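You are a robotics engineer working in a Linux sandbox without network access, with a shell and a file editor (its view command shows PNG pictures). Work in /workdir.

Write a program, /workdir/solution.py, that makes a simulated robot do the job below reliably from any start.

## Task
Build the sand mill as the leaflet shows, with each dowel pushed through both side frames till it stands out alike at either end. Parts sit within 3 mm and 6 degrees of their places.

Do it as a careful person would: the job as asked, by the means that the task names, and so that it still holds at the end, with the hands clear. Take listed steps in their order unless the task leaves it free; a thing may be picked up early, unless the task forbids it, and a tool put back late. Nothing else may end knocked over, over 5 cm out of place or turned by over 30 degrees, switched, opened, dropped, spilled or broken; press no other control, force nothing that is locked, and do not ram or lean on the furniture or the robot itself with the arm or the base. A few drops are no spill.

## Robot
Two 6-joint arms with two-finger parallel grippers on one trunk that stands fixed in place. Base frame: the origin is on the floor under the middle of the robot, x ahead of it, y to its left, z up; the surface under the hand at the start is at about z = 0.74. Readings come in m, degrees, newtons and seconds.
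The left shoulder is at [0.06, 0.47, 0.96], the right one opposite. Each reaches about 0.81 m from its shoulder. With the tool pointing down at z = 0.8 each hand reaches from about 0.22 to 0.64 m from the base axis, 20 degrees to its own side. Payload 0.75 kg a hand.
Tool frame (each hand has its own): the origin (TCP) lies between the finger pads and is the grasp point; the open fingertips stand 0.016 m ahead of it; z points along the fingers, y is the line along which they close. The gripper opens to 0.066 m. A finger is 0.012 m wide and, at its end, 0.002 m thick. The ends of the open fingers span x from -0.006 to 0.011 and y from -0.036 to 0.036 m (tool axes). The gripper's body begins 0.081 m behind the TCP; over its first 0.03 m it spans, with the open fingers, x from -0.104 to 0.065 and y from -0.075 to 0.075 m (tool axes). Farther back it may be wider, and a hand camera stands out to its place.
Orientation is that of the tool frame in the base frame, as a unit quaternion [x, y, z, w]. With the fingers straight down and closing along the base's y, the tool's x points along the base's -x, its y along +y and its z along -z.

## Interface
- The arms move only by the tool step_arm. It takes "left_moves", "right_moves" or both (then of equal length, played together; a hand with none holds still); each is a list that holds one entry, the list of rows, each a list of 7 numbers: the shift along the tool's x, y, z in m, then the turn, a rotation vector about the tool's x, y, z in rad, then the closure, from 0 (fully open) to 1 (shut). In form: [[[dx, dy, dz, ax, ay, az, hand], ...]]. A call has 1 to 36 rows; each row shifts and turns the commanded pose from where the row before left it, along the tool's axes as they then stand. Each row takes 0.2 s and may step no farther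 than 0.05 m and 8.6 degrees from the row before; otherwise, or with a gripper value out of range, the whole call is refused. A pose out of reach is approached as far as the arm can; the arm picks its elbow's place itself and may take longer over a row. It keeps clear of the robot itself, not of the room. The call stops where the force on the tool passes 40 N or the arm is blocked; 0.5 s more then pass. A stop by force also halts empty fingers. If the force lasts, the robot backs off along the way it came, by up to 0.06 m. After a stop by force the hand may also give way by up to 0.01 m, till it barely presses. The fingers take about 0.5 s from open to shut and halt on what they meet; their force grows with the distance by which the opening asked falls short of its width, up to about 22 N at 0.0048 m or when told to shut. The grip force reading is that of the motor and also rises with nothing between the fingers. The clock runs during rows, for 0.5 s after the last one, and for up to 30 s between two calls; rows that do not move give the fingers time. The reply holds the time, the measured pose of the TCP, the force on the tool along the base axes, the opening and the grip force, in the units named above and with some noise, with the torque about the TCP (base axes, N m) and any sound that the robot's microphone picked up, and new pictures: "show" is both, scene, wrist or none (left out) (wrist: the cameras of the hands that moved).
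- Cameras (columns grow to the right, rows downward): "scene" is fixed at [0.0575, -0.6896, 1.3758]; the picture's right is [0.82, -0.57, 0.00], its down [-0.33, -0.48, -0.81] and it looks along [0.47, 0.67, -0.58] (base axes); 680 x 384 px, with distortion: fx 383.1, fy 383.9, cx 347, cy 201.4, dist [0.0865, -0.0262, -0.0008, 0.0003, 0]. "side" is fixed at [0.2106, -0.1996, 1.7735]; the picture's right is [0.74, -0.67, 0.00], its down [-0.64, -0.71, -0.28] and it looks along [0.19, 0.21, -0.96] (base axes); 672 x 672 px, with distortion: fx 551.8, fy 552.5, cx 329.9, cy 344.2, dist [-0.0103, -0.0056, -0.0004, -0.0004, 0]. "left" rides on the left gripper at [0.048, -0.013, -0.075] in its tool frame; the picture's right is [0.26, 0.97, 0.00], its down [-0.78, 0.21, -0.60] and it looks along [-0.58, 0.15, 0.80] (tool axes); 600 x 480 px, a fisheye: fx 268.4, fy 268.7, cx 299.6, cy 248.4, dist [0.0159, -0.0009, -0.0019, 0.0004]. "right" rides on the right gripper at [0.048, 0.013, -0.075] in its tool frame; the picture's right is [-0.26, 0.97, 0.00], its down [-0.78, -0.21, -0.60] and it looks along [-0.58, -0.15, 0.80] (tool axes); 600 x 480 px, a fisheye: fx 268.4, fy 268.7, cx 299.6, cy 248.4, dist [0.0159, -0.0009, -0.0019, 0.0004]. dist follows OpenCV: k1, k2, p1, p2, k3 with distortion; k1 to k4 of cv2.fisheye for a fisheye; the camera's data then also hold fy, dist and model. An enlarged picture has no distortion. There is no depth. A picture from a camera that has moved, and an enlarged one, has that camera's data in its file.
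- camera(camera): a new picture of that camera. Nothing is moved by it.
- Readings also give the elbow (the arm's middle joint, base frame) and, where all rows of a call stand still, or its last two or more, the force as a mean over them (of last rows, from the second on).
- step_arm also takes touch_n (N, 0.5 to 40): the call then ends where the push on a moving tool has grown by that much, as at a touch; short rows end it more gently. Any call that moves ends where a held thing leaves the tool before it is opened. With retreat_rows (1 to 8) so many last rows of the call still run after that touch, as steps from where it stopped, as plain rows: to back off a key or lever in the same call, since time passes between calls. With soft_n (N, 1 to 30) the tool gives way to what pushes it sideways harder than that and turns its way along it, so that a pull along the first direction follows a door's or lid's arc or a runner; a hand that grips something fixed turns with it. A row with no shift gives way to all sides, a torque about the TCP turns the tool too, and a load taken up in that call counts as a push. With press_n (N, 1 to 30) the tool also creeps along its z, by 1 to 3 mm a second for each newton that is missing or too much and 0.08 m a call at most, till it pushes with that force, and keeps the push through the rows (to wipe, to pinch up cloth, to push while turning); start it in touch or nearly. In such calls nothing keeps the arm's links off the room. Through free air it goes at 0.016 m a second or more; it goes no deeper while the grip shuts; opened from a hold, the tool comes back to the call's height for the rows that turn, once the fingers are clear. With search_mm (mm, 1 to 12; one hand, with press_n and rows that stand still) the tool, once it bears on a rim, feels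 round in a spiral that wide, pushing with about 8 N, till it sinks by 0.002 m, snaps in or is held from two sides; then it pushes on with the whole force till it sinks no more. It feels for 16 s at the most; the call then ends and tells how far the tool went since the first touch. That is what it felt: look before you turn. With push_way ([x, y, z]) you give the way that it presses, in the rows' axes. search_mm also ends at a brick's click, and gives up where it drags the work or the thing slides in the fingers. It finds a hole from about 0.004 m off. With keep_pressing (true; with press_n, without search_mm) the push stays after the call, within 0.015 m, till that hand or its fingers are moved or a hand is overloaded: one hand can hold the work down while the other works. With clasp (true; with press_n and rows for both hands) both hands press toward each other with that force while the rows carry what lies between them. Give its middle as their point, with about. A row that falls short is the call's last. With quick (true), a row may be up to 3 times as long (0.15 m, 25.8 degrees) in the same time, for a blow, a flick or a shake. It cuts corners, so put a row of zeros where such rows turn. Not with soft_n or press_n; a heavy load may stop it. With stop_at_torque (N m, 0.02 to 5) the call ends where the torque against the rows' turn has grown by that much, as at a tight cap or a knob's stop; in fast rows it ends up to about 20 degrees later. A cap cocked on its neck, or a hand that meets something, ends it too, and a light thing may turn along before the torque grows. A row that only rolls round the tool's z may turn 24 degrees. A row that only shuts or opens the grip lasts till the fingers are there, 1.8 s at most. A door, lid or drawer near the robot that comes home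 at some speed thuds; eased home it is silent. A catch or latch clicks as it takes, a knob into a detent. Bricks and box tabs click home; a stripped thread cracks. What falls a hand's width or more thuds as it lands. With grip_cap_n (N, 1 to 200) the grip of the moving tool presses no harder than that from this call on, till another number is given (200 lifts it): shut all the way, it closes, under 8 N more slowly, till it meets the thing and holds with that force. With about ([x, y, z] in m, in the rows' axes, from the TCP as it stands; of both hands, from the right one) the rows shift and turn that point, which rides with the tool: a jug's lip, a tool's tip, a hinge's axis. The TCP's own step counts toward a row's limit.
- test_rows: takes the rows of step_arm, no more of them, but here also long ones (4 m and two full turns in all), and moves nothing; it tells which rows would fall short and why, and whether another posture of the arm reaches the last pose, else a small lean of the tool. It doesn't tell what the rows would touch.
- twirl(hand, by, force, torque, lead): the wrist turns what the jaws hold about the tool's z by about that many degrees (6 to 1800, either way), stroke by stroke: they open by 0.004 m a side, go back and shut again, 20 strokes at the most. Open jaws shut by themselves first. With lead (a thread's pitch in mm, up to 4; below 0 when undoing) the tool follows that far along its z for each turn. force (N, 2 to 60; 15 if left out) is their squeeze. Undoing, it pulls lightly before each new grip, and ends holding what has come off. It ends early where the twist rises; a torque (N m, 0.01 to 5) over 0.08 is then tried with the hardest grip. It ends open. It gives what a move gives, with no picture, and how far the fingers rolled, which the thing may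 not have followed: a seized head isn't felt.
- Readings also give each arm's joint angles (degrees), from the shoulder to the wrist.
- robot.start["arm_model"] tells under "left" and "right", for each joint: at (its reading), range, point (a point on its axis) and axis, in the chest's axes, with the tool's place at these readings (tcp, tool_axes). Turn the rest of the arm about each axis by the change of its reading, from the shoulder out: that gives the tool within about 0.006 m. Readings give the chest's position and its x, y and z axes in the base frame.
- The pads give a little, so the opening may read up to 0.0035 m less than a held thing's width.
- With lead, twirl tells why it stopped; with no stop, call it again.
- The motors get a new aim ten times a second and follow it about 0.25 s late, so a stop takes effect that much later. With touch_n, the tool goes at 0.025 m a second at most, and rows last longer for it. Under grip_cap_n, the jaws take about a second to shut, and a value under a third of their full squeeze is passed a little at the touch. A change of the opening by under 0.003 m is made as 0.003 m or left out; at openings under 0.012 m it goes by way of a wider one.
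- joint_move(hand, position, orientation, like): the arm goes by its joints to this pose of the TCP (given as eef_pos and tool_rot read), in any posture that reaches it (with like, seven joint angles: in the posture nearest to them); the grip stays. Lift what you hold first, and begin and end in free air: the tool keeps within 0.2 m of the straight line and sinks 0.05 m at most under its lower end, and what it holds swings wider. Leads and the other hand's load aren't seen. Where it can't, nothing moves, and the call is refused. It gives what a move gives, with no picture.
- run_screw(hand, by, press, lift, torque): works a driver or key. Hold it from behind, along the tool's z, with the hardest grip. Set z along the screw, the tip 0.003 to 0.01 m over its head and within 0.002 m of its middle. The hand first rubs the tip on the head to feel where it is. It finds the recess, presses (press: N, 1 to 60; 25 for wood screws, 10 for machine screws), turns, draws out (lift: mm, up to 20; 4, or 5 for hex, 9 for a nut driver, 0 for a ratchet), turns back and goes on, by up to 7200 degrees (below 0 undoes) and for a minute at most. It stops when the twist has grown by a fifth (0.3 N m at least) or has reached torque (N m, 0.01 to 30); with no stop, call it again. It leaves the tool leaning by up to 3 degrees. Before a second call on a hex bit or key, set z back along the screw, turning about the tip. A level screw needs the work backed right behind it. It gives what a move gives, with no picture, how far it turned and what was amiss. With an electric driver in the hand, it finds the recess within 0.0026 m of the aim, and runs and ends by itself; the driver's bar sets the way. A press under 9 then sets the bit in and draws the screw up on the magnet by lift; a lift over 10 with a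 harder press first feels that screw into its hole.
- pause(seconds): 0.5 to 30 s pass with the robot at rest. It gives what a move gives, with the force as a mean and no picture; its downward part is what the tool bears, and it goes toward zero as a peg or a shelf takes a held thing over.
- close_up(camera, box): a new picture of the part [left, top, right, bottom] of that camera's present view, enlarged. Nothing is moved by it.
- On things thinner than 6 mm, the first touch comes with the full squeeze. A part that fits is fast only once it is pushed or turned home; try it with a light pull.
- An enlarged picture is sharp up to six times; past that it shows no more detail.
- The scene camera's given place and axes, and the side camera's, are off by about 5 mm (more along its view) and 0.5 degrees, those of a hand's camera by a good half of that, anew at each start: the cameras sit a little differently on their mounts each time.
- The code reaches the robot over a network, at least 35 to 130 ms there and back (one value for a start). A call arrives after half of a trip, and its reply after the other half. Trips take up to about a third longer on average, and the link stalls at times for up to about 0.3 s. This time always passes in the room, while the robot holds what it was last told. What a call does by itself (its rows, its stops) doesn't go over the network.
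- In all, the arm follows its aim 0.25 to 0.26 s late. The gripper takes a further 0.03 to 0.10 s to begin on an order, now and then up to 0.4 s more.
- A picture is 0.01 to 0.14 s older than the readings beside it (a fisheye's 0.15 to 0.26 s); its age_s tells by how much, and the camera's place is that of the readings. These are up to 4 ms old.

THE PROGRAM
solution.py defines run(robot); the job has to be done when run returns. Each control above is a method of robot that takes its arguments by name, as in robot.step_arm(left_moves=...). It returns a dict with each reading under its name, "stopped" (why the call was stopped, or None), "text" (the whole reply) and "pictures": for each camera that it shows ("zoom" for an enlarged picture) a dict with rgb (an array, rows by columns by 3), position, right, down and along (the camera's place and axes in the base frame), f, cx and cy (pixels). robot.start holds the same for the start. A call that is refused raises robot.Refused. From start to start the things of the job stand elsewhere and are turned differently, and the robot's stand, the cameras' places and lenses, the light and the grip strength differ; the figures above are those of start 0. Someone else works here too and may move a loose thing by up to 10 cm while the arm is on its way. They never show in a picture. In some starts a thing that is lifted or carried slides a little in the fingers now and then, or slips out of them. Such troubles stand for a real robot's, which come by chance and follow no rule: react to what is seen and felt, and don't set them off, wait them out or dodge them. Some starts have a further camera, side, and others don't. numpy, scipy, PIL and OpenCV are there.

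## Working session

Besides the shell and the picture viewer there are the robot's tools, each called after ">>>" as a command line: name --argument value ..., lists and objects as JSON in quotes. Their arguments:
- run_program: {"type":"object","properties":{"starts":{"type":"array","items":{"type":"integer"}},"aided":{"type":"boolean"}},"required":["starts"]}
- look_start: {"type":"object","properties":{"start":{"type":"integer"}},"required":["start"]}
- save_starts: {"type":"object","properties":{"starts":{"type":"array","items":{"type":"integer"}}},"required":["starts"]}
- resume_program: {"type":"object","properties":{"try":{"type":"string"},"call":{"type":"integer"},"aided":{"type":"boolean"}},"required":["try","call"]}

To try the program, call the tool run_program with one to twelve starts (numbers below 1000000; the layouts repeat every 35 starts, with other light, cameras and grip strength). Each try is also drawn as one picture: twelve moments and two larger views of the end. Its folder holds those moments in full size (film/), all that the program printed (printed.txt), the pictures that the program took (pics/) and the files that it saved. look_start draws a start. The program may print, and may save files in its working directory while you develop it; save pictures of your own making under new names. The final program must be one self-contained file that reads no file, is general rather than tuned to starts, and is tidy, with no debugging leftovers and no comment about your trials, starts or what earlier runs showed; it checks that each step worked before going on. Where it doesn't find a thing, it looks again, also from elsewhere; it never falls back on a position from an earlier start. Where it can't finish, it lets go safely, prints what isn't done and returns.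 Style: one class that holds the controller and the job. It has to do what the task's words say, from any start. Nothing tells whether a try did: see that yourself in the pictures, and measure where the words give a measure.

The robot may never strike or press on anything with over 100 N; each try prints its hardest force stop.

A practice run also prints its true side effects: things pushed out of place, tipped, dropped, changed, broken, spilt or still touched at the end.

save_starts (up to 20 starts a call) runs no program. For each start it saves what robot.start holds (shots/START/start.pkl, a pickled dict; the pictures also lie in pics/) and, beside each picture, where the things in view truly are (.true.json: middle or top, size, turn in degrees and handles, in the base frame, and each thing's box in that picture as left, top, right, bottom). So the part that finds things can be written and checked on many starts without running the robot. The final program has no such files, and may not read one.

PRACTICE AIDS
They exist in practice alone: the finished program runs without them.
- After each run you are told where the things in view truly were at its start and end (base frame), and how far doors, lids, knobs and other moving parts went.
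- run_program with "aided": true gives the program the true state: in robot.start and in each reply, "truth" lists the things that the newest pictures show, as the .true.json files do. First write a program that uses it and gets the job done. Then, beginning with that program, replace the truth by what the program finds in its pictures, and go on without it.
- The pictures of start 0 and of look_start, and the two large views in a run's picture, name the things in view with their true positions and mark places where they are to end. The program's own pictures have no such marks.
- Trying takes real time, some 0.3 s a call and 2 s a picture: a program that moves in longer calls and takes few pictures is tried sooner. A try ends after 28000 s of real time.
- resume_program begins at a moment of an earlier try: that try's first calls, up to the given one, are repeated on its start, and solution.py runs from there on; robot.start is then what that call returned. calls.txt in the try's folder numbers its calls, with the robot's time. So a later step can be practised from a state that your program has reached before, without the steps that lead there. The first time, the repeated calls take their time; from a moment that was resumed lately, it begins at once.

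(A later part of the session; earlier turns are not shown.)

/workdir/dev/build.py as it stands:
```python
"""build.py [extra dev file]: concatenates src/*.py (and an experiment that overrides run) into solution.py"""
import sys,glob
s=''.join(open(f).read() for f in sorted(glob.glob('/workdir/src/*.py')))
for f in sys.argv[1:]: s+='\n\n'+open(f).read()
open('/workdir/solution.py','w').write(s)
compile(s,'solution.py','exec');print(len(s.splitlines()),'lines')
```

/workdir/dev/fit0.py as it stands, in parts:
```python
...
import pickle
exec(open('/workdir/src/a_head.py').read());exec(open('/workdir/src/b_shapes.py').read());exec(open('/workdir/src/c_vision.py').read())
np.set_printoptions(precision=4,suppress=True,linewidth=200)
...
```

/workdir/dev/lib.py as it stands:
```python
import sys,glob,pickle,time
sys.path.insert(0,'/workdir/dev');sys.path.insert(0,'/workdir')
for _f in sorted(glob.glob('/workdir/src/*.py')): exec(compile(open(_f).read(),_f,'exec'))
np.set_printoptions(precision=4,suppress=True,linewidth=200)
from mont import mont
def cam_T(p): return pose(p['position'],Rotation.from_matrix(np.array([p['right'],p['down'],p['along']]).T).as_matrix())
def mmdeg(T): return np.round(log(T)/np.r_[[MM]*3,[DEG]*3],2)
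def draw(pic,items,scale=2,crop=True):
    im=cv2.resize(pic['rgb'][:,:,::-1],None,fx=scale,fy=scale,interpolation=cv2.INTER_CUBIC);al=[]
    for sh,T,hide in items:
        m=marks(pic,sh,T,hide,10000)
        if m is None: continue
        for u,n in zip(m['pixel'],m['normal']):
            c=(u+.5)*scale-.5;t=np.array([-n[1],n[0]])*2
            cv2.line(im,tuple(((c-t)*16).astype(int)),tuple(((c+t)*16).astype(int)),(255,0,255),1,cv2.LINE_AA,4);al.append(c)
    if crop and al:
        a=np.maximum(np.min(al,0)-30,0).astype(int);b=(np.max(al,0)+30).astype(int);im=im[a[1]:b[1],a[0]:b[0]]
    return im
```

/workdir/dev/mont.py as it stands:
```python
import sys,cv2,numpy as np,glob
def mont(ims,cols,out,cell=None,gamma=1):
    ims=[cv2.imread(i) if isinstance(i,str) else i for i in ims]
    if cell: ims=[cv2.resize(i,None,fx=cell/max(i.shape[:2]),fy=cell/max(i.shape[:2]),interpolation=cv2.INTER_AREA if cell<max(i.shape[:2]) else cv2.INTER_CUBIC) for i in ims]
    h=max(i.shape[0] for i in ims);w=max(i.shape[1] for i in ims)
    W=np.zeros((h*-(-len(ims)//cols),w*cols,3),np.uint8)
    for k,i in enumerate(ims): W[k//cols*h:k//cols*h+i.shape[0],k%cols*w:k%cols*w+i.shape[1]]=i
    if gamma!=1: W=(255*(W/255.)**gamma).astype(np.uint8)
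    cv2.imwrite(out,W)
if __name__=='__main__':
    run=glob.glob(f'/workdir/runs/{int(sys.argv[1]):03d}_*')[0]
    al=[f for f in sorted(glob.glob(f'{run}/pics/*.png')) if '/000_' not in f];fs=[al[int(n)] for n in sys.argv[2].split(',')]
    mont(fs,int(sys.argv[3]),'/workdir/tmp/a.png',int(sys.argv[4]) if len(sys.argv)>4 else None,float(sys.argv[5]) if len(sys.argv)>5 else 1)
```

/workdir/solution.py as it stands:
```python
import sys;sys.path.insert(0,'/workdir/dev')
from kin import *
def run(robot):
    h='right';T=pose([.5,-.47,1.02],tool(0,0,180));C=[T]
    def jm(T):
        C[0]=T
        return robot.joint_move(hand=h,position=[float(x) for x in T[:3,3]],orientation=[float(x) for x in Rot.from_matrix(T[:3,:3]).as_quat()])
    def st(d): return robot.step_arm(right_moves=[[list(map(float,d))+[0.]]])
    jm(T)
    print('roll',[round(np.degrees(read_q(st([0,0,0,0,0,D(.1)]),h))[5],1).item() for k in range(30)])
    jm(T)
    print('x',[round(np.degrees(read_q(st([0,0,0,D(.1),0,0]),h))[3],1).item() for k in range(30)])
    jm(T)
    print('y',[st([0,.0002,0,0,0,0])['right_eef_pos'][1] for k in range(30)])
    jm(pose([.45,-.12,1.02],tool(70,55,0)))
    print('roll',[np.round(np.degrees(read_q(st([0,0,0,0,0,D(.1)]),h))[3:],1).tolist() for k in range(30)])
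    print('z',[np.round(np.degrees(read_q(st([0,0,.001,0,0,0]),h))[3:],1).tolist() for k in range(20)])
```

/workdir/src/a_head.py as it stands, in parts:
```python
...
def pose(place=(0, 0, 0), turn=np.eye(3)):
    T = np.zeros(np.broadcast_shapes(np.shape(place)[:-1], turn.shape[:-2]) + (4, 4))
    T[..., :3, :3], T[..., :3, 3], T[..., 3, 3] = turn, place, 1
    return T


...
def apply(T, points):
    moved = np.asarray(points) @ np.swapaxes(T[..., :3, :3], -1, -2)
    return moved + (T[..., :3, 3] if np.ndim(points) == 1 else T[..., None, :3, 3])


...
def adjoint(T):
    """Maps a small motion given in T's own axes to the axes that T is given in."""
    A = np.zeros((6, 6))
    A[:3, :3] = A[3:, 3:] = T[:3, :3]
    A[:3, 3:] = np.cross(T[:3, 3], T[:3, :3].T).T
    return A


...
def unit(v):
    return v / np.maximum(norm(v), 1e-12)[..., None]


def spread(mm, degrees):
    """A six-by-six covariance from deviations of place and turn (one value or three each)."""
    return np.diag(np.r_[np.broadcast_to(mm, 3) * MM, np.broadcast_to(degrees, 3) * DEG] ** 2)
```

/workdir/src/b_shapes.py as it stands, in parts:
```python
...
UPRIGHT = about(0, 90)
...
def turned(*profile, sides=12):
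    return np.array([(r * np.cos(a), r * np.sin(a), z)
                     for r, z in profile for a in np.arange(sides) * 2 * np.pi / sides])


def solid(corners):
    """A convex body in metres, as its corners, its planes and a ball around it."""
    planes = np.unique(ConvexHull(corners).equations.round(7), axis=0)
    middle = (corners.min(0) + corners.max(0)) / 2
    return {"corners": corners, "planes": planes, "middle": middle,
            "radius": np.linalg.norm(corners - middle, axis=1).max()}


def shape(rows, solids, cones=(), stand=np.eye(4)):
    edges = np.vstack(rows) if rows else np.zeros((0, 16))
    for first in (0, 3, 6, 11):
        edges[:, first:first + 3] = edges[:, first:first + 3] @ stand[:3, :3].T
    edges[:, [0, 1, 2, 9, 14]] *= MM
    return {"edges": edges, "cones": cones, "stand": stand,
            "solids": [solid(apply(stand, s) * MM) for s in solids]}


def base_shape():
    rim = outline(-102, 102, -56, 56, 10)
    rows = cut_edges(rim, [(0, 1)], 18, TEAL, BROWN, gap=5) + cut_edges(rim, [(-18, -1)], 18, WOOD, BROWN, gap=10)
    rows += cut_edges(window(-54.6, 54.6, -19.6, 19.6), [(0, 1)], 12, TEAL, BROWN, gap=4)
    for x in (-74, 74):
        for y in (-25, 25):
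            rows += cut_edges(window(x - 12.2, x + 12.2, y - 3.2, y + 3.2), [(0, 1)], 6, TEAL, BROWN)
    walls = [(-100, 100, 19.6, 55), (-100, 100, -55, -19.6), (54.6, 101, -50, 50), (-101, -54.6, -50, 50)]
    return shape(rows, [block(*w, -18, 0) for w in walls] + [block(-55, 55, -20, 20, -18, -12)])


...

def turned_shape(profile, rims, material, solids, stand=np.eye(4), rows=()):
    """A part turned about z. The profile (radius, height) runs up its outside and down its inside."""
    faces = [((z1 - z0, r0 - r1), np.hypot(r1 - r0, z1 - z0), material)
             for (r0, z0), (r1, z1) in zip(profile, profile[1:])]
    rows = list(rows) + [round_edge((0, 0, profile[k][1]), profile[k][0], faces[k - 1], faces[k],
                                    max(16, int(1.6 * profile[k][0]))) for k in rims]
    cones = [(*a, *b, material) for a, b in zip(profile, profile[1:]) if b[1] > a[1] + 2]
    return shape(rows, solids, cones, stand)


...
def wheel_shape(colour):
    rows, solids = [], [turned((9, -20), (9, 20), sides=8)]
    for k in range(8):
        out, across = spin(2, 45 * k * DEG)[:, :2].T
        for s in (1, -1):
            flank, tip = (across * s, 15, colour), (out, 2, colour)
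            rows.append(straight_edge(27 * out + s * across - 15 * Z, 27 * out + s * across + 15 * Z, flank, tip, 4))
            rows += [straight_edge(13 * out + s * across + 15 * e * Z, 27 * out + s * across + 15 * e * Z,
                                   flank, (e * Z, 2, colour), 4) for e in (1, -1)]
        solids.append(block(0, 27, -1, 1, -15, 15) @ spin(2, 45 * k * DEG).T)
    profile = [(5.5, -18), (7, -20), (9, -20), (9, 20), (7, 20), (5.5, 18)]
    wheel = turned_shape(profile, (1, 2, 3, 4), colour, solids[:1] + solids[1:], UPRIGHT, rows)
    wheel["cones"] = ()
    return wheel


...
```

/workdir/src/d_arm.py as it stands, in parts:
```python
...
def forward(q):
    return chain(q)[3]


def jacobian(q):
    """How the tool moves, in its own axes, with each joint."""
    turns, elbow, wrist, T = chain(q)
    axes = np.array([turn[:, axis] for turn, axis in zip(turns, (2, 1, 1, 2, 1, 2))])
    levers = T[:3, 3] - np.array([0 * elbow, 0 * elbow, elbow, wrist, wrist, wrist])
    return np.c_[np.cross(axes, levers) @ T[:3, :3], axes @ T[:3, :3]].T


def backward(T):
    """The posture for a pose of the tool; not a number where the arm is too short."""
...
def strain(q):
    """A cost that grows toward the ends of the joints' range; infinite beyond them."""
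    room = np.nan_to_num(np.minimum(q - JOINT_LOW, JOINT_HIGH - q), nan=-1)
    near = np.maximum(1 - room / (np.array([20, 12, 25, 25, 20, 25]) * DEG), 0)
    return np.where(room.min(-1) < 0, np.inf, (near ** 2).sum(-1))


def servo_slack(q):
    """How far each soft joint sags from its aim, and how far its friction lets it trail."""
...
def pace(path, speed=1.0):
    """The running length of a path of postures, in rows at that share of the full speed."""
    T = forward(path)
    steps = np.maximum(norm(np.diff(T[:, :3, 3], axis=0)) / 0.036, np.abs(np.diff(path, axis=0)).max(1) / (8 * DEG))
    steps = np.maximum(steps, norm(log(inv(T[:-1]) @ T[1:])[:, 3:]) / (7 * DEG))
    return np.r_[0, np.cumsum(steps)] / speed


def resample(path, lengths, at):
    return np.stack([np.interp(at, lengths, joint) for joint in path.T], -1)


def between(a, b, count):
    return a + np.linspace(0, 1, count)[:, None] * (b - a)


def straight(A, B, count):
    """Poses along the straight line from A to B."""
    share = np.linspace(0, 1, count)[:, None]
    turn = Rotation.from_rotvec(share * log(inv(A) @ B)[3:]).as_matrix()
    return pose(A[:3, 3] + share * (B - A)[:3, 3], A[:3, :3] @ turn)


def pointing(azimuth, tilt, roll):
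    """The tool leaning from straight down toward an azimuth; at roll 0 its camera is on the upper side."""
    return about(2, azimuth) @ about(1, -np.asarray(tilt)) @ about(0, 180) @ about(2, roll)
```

```bash
cd /workdir && python3 - <<'EOF'
s=open('/workdir/src/b_shapes.py').read()
old=s[s.index('def shape(rows'):s.index('def base_shape')]
new='''def shape(rows, solids, cones=(), stand=np.eye(4), bulk=None, rounded=False):
    """Bulk is what others have to keep clear of: one box or cylinder around each of these bodies."""
    edges = np.vstack(rows) if rows else np.zeros((0, 16))
    for first in (0, 3, 6, 11):
        edges[:, first:first + 3] = edges[:, first:first + 3] @ stand[:3, :3].T
    edges[:, [0, 1, 2, 9, 14]] *= MM
    middles, sizes, points = [], [], []
    for corners in bulk or solids:
        middle, half = (corners.max(0) + corners.min(0)) / 2, np.ptp(corners, axis=0) / 2
        grid = np.stack(np.meshgrid(*[np.linspace(-1, 1, 2 + int(h / 11)) for h in half]), -1).reshape(-1, 3)
        grid = grid[np.abs(grid).max(1) == 1]
        if rounded:
            grid[:, :2] = unit(grid[:, :2]) * np.abs(grid[:, :2]).max(1, keepdims=True)
        middles.append(middle)
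        sizes.append([*half, half[0] * rounded])
        points.append(middle + grid * half)
    return {"edges": edges, "cones": cones, "stand": stand, "solids": [solid(apply(stand, s) * MM) for s in solids],
            "boxes": stand @ pose(np.array(middles) * MM), "sizes": np.array(sizes) * MM,
            "points": apply(stand, np.vstack(points) * MM)}


'''
s=s.replace(old,new)
s=s.replace('stand=np.eye(4), rows=()):','stand=np.eye(4), rows=(), bulk=None):').replace('return shape(rows, solids, cones, stand)','return shape(rows, solids, cones, stand, bulk, rounded=True)')
s=s.replace('colour, solids[:1] + solids[1:], UPRIGHT, rows)','colour, solids, UPRIGHT, rows, [solids[0], turned((28, -17), (28, 17))])')
open('/workdir/src/b_shapes.py','w').write(s)
EOF
cat > src/e_core.py <<'EOF'


# ---------------------------------------------------------------- the controller and the job

TABLE_TOP = 0.74


class Setback(Exception):
    """A step didn't go as planned."""


class SandMill:
    def __init__(self, robot):
        self.robot = robot
        self.dice = np.random.default_rng(0)
        self.parent, self.local, self.block, self.kind = {}, {}, {}, {}
        self.cover = np.zeros((0, 0))
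        self.q, self.opening, self.offsets = {}, {}, {}
        self.aim, self.closure, self.resting = {}, {}, {}
        self.extra_sag = {hand: np.zeros(6) for hand in HANDS}
        self.extra_band = {hand: np.zeros(6) for hand in HANDS}
        self.lens, self.table_tone = {}, {}
        start = robot.start
        for hand in HANDS:
            picture = start["pictures"][hand]
            axes = Rotation.from_matrix(np.array([picture[k] for k in ("right", "down", "along")]).T).as_matrix()
            shoulder = np.add(start["chest position"], start["arm_model"][hand]["point"][1])
            self.lens[hand], self.offsets[hand] = picture, np.zeros(6)
            self.add(hand + " stand", None, pose(shoulder), spread(4, 0.4))
            self.add(hand + " arm", hand + " stand", np.eye(4), np.diag(([0.5, 0.5, 0.5, 2, 1.5, 2] * np.array(DEG)) ** 2))
            self.add(hand, hand + " arm", np.eye(4), spread(0.35, 0.1))
            self.lens[hand] = dict(picture, shoulder=shoulder)
            self.q[hand] = self.posture(start, hand)
            mount = inv(pose(shoulder) @ forward(self.q[hand])) @ pose(picture["position"], axes)
            self.add(hand + " camera", hand, mount, spread((2.5, 2.5, 3.5), 0.35))
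            self.aim[hand], self.closure[hand], self.resting[hand] = None, 0.0, True
        self.take(start)

    # ------------------------------------------------------------ what is known
    # Stands, arms, hands, cameras and parts form a tree of poses. Each has six numbers in the filter:
    # a small motion in its own axes or, for an arm, the errors of its six joints.

    def add(self, name, parent, T, doubt, kind=None):
        if name not in self.block:
            self.block[name] = slice(len(self.cover), len(self.cover) + 6)
            self.cover = np.pad(self.cover, (0, 6))
        block = self.block[name]
        self.cover[block], self.cover[:, block] = 0, 0
        self.cover[block, block] = doubt
        self.parent[name], self.local[name] = parent, T
        if kind:
            self.kind[name] = kind

    def place(self, name):
        return np.eye(4) if name is None else self.place(self.parent[name]) @ self.local[name]

    def rates(self, name, seen_from=None):
        """How the pose of one thing, seen from another, changes with the numbers in the filter."""
        if name is None:
            return np.zeros((6, len(self.cover)))
        rates = adjoint(inv(self.local[name])) @ self.rates(self.parent[name])
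        rates[:, self.block[name]] = jacobian(self.q[name[:-4]]) if name.endswith(" arm") else np.eye(6)
        if seen_from:
            rates -= adjoint(inv(self.place(name)) @ self.place(seen_from)) @ self.rates(seen_from)
        return rates

    def doubt(self, name, seen_from=None):
        rates = self.rates(name, seen_from)
        return rates @ self.cover @ rates.T

    def loosen(self, name, doubt):
        self.cover[self.block[name], self.block[name]] += doubt

    def learn(self, rates, matrix, vector):
        """Takes in a measurement, given as an information matrix and vector."""
        across = self.cover @ rates.T
        gain = across @ np.linalg.inv(np.eye(len(rates)) + matrix @ rates @ across)
        self.cover = self.cover - gain @ matrix @ across.T
        self.cover = (self.cover + self.cover.T) / 2
        change = gain @ vector
        for name, block in self.block.items():
            if name.endswith(" arm"):
                self.offsets[name[:-4]] += change[block]
                self.local[name] = forward(self.q[name[:-4]] + self.offsets[name[:-4]])
            else:
                self.local[name] = self.local[name] @ exp(change[block])

    def attach(self, name, parent):
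        """From now on the part moves with that parent."""
        change = np.eye(len(self.cover))
        change[self.block[name]] = self.rates(name, parent)
        self.local[name], self.parent[name] = inv(self.place(parent)) @ self.place(name), parent
        self.cover = change @ self.cover @ change.T

    def held(self, hand):
        return next((name for name in self.kind if self.parent[name] == hand), None)

    def carried_by(self, name, carrier):
        return name is not None and (name == carrier or self.carried_by(self.parent[name], carrier))

    def posture(self, reply, hand):
        """The joint angles, made finer with the reading of the tool's pose."""
        q = np.delete(reply[hand + "_joint angles"], 2) * JOINT_SIGNS[hand] * DEG
        read = pose(reply[hand + "_eef_pos"] - self.lens[hand]["shoulder"],
                    Rotation.from_quat(reply[hand + "_tool_rot"]).as_matrix())
        rates = jacobian(q)
        weighted = rates.T @ np.linalg.inv(spread(0.1, 0.04))
        return q + np.linalg.solve(weighted @ rates + np.eye(6) / (0.035 * DEG) ** 2,
                                   weighted @ log(inv(forward(q)) @ read))

    def take(self, reply):
        """Takes in the readings. What is left of an arm's error fades as the arm moves on."""
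        self.reply = reply
        for hand in HANDS:
            q, block = self.posture(reply, hand), self.block[hand]
            keep = np.exp(-np.abs(q - self.q[hand]).sum() / 0.8)
            self.cover[block] *= keep
            self.cover[:, block] *= keep
            self.loosen(hand, (1 - keep ** 2) * spread(0.35, 0.1) + spread(0.05, 0.015))
            self.local[hand] = exp(keep * log(self.local[hand]))
            self.local[hand + " arm"] = forward(q + self.offsets[hand])
            self.q[hand], self.opening[hand] = q, reply[hand + "_opening"] / MM

    def joints(self, hand, T):
        """The joint readings at which the tool truly has that pose."""
        return backward(inv(self.place(hand + " stand")) @ T @ inv(self.local[hand])) - self.offsets[hand]

    def tool(self, hand, q):
        return self.place(hand + " stand") @ forward(q + self.offsets[hand]) @ self.local[hand]

    # ------------------------------------------------------------ moving the arms

    def aims(self, hand, path, way):
        """The poses to ask for, so that the soft joints come to these postures going that way."""
        sag, band = servo_slack(path)
        return forward(path - sag + self.extra_sag[hand] + way * (band + self.extra_band[hand]))

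    def anchor(self, hand):
        """Sets the commanded pose anew where it isn't known, at the place where the arm is."""
        aim = self.aims(hand, self.q[hand], 0)
        self.take(self.robot.joint_move(hand=hand, position=(aim[:3, 3] + self.lens[hand]["shoulder"]).tolist(),
                                        orientation=Rotation.from_matrix(aim[:3, :3]).as_quat().tolist()))
        self.aim[hand], self.resting[hand] = aim, True

    def send(self, aims, **options):
        """Plays poses for one or both hands. An arm that has none is asked to stay where it is."""
        count = max(len(poses) for poses in aims.values())
        moves = {}
        for hand in HANDS:
            if hand not in aims and self.resting[hand]:
                continue
            if self.aim[hand] is None:
                self.anchor(hand)
            poses = aims[hand] if hand in aims else self.aims(hand, self.q[hand][None], 0)
            poses = np.concatenate([self.aim[hand][None], poses, np.repeat(poses[-1:], count - len(poses), 0)])
            moves[hand + "_moves"] = [np.c_[log(inv(poses[:-1]) @ poses[1:]), [self.closure[hand]] * count].tolist()]
            self.aim[hand], self.resting[hand] = poses[-1], hand not in aims
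        self.take(self.robot.step_arm(**moves, **options))
        if self.reply["stopped"]:
            self.aim = dict.fromkeys(HANDS)
            self.resting = dict.fromkeys(HANDS, True)
            raise Setback(f"the arm stopped: {self.reply['stopped']}")

    def follow(self, hand, path, speed=1.0, beyond=0, **options):
        """Runs from the present posture along a path of postures, starting and ending softly."""
        path = np.vstack([self.q[hand], path])
        lengths = pace(path, speed)
        if lengths[-1] > 30:
            path = resample(path, lengths, np.linspace(0, lengths[-1], 81))
            self.follow(hand, path[1:41], speed, **options)
            return self.follow(hand, path[41:], speed, beyond, **options)
        ramp = 1 + int(np.ceil(min(2.5, np.sqrt(lengths[-1]))))
        rate = np.convolve(np.ones(int(np.ceil(lengths[-1] + 1e-6))), np.ones(ramp))
        rows = resample(path, lengths, np.r_[0, np.cumsum(rate)] / rate.sum() * lengths[-1])
        way = np.clip(np.diff(rows, axis=0) * (rate.sum() / rate)[:, None] / (0.08 * DEG), -1, 1)
        self.send({hand: self.aims(hand, rows[1:] + beyond, way)[[*range(len(way)), -1]]}, **options)
        return way[-1]

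    def line(self, hand, T, speed=1.0, **options):
        path = self.joints(hand, straight(self.place(hand), T, 12))
        if not np.isfinite(path).all() or np.abs(np.diff(path, axis=0)).max() > 25 * DEG:
            raise Setback("a straight move leads out of reach")
        return self.follow(hand, path[1:], speed, **options)

    def trim(self, hand, T, speed=0.3):
        """A short move through free air, which also tells how the joints trail their aims."""
        way = self.line(hand, T, speed)
        miss = np.clip(self.joints(hand, T) - self.q[hand], -0.5 * DEG, 0.5 * DEG) * (np.abs(way) > 0.9)
        self.extra_sag[hand] += 0.35 * miss
        self.extra_band[hand] = np.clip(self.extra_band[hand] + 0.2 * miss * way, -0.1 * DEG, 0.3 * DEG)

    def set_opening(self, hand, opening, rows=2):
        self.closure[hand] = float(np.clip(1 - opening / FULL_OPENING, 0, 1))
        self.send({hand: np.repeat(self.aims(hand, self.q[hand][None], 0), rows, 0)})
        self.resting[hand] = True
EOF
cat > dev/x_survey.py <<'EOF'
def run(robot):
    import pickle
    m=SandMill(robot);L=[];T0=robot.start['truth']
    def go(h,T):
        q=m.joints(h,T);assert np.isfinite(strain(q)),np.degrees(q)
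        m.follow(h,between(m.q[h],q,20)[1:])
    def snap(h):
        p=dict(robot.camera(camera=h)['pictures'][h]);p.update(hand=h,q=dict(m.q),opening=dict(m.opening));L.append(p)
    for h in HANDS:
        T=m.place(h).copy();T[2,3]=max(T[2,3],1.06);m.line(h,T)
    park={h:pose((.25,.52*SIDE[h],1.12))@pointing(0,20,180) for h in HANDS}
    go('right',park['right'])
    for h in HANDS:
        s=SIDE[h]
        for (x,y,z),(az,tilt,roll) in(((.36,.06,1.08),(0,12,180)),((.36,.06,1.10),(0,42,180)),((.38,.36,1.10),(-10,42,180)),((.36,.36,1.08),(-10,12,180))):
            go(h,pose((x,y*s,z))@pointing(az*s,tilt,roll));snap(h)
        go(h,park[h])
    errs=[]
    h='right';T=pose((.4,-.3,1.0))@pointing(30,10,150);go(h,T)
    for k in range(10):
        G=T@exp(m.dice.normal(0,1,6)*np.r_[[.002]*3,[.01]*3]);m.trim(h,G);errs.append(log(inv(G)@m.place(h))/np.r_[[MM]*3,[DEG]*3])
    print(np.round(np.sqrt(np.mean(np.square(errs[3:]),0)),2),np.round(m.extra_sag[h]/DEG,2),np.round(m.extra_band[h]/DEG,2))
    start={k:v for k,v in robot.start.items()};start['pictures']={h:start['pictures'][h] for h in HANDS}
    pickle.dump(dict(start=start,pics=L,truth=T0+m.reply['truth']),open('log.pkl','wb'))
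EOF
python3 dev/build.py dev/x_survey.py && python3 - <<'EOF'
import sys;sys.path.insert(0,'/workdir/dev')
from lib import *
class R: start=pickle.load(open('/workdir/shots/0/start.pkl','rb'))
m=SandMill(R)
for h in HANDS:
    s=SIDE[h]
    for (x,y,z),(az,tilt,roll) in(((.36,.06,1.08),(0,12,180)),((.36,.06,1.10),(0,42,180)),((.38,.36,1.10),(-10,42,180)),((.36,.36,1.08),(-10,12,180)),((.25,.52,1.12),(0,20,180))):
        print(np.degrees(m.joints(h,pose((x,y*s,z))@pointing(az*s,tilt,roll))))
EOF
```

```text
893 lines
[-57.7648  28.5013  46.0109  10.2532  98.8777 -55.5919]
[-67.9082  16.6305  69.9301  39.322   78.0758 -70.9636]
[-24.71   -28.8486 119.4399  12.9921  49.093  -19.6312]
[-21.6193 -15.1846 103.2339   2.4355  80.1984 -11.7869]
[ 22.3756 -41.9357 115.538   -7.4866  87.815   21.4358]
[ 57.7774  28.5549  45.9211 -10.2557  98.9155  55.5975]
[ 67.918   16.6711  69.8701 -39.3216  78.097   70.9588]
[ 24.7601 -28.8321 119.4285 -13.0349  49.0993  19.6974]
[ 21.6575 -15.1708 103.2211  -2.4434  80.1991  11.8257]
[-22.2951 -41.9498 115.5444   7.4609  87.8125 -21.3581]
```

```bash
cd /workdir && ls -la . src dev runs && wc -l src/*.py
```

```text
.:
total 92
drwxr-xr-x  9 agent agent  4096 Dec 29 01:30 .
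drwxr-xr-x 22 root  root   4096 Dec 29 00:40 ..
drwxr-xr-x  3 agent agent  4096 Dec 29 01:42 dev
drwxr-xr-x  2 agent agent  4096 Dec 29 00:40 pics
drwxr-xr-x 16 agent agent  4096 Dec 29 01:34 runs
drwxr-xr-x 45 agent agent  4096 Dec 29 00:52 shots
-rw-r--r--  1 agent agent 43540 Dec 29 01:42 solution.py
drwxr-xr-x  2 agent agent  4096 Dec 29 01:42 src
drwxr-xr-x  3 agent agent  4096 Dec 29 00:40 start0
drwxr-xr-x  2 agent agent  4096 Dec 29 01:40 tmp
-rw-r--r--  1 agent agent  1617 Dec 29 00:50 tools_layout.py
-rw-r--r--  1 agent agent   807 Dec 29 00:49 tools_overview.py

dev:
total 44
drwxr-xr-x 3 agent agent 4096 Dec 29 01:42 .
drwxr-xr-x 9 agent agent 4096 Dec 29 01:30 ..
drwxr-xr-x 2 agent agent 4096 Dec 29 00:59 __pycache__
-rw-r--r-- 1 agent agent  358 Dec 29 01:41 build.py
-rw-r--r-- 1 agent agent  987 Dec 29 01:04 fit0.py
-rw-r--r-- 1 agent agent 5451 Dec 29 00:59 kin.py
-rw-r--r-- 1 agent agent 1059 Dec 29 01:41 lib.py
-rw-r--r-- 1 agent agent  973 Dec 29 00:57 mont.py
-rw-r--r-- 1 agent agent  905 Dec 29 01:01 ortho.py
-rw-r--r-- 1 agent agent 1375 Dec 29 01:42 x_survey.py

runs:
total 64
drwxr-xr-x 16 agent agent 4096 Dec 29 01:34 .
drwxr-xr-x  9 agent agent 4096 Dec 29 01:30 ..
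drwxr-xr-x  4 agent agent 4096 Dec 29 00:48 003_start0
drwxr-xr-x  4 agent agent 4096 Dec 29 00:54 005_start0
drwxr-xr-x  4 agent agent 4096 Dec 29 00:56 006_start1
drwxr-xr-x  4 agent agent 4096 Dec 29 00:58 007_start1
drwxr-xr-x  4 agent agent 4096 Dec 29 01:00 008_start1
drwxr-xr-x  4 agent agent 4096 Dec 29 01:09 009_start0
drwxr-xr-x  4 agent agent 4096 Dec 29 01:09 009_start19
drwxr-xr-x  4 agent agent 4096 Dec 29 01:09 009_start7
drwxr-xr-x  4 agent agent 4096 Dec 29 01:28 010_start0
drwxr-xr-x  4 agent agent 4096 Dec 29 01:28 010_start19
drwxr-xr-x  4 agent agent 4096 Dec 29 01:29 011_start0
drwxr-xr-x  4 agent agent 4096 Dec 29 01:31 012_start0
drwxr-xr-x  4 agent agent 4096 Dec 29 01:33 013_start0
drwxr-xr-x  4 agent agent 4096 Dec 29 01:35 014_start0

src:
total 56
drwxr-xr-x 2 agent agent  4096 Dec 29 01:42 .
drwxr-xr-x 9 agent agent  4096 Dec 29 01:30 ..
-rw-r--r-- 1 agent agent  2513 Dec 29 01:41 a_head.py
-rw-r--r-- 1 agent agent 10480 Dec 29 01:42 b_shapes.py
-rw-r--r-- 1 agent agent 11673 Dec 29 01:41 c_vision.py
-rw-r--r-- 1 agent agent  7344 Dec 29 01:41 d_arm.py
-rw-r--r-- 1 agent agent 10153 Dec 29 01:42 e_core.py
   83 src/a_head.py
  202 src/b_shapes.py
  230 src/c_vision.py
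  157 src/d_arm.py
  195 src/e_core.py
  867 total
```

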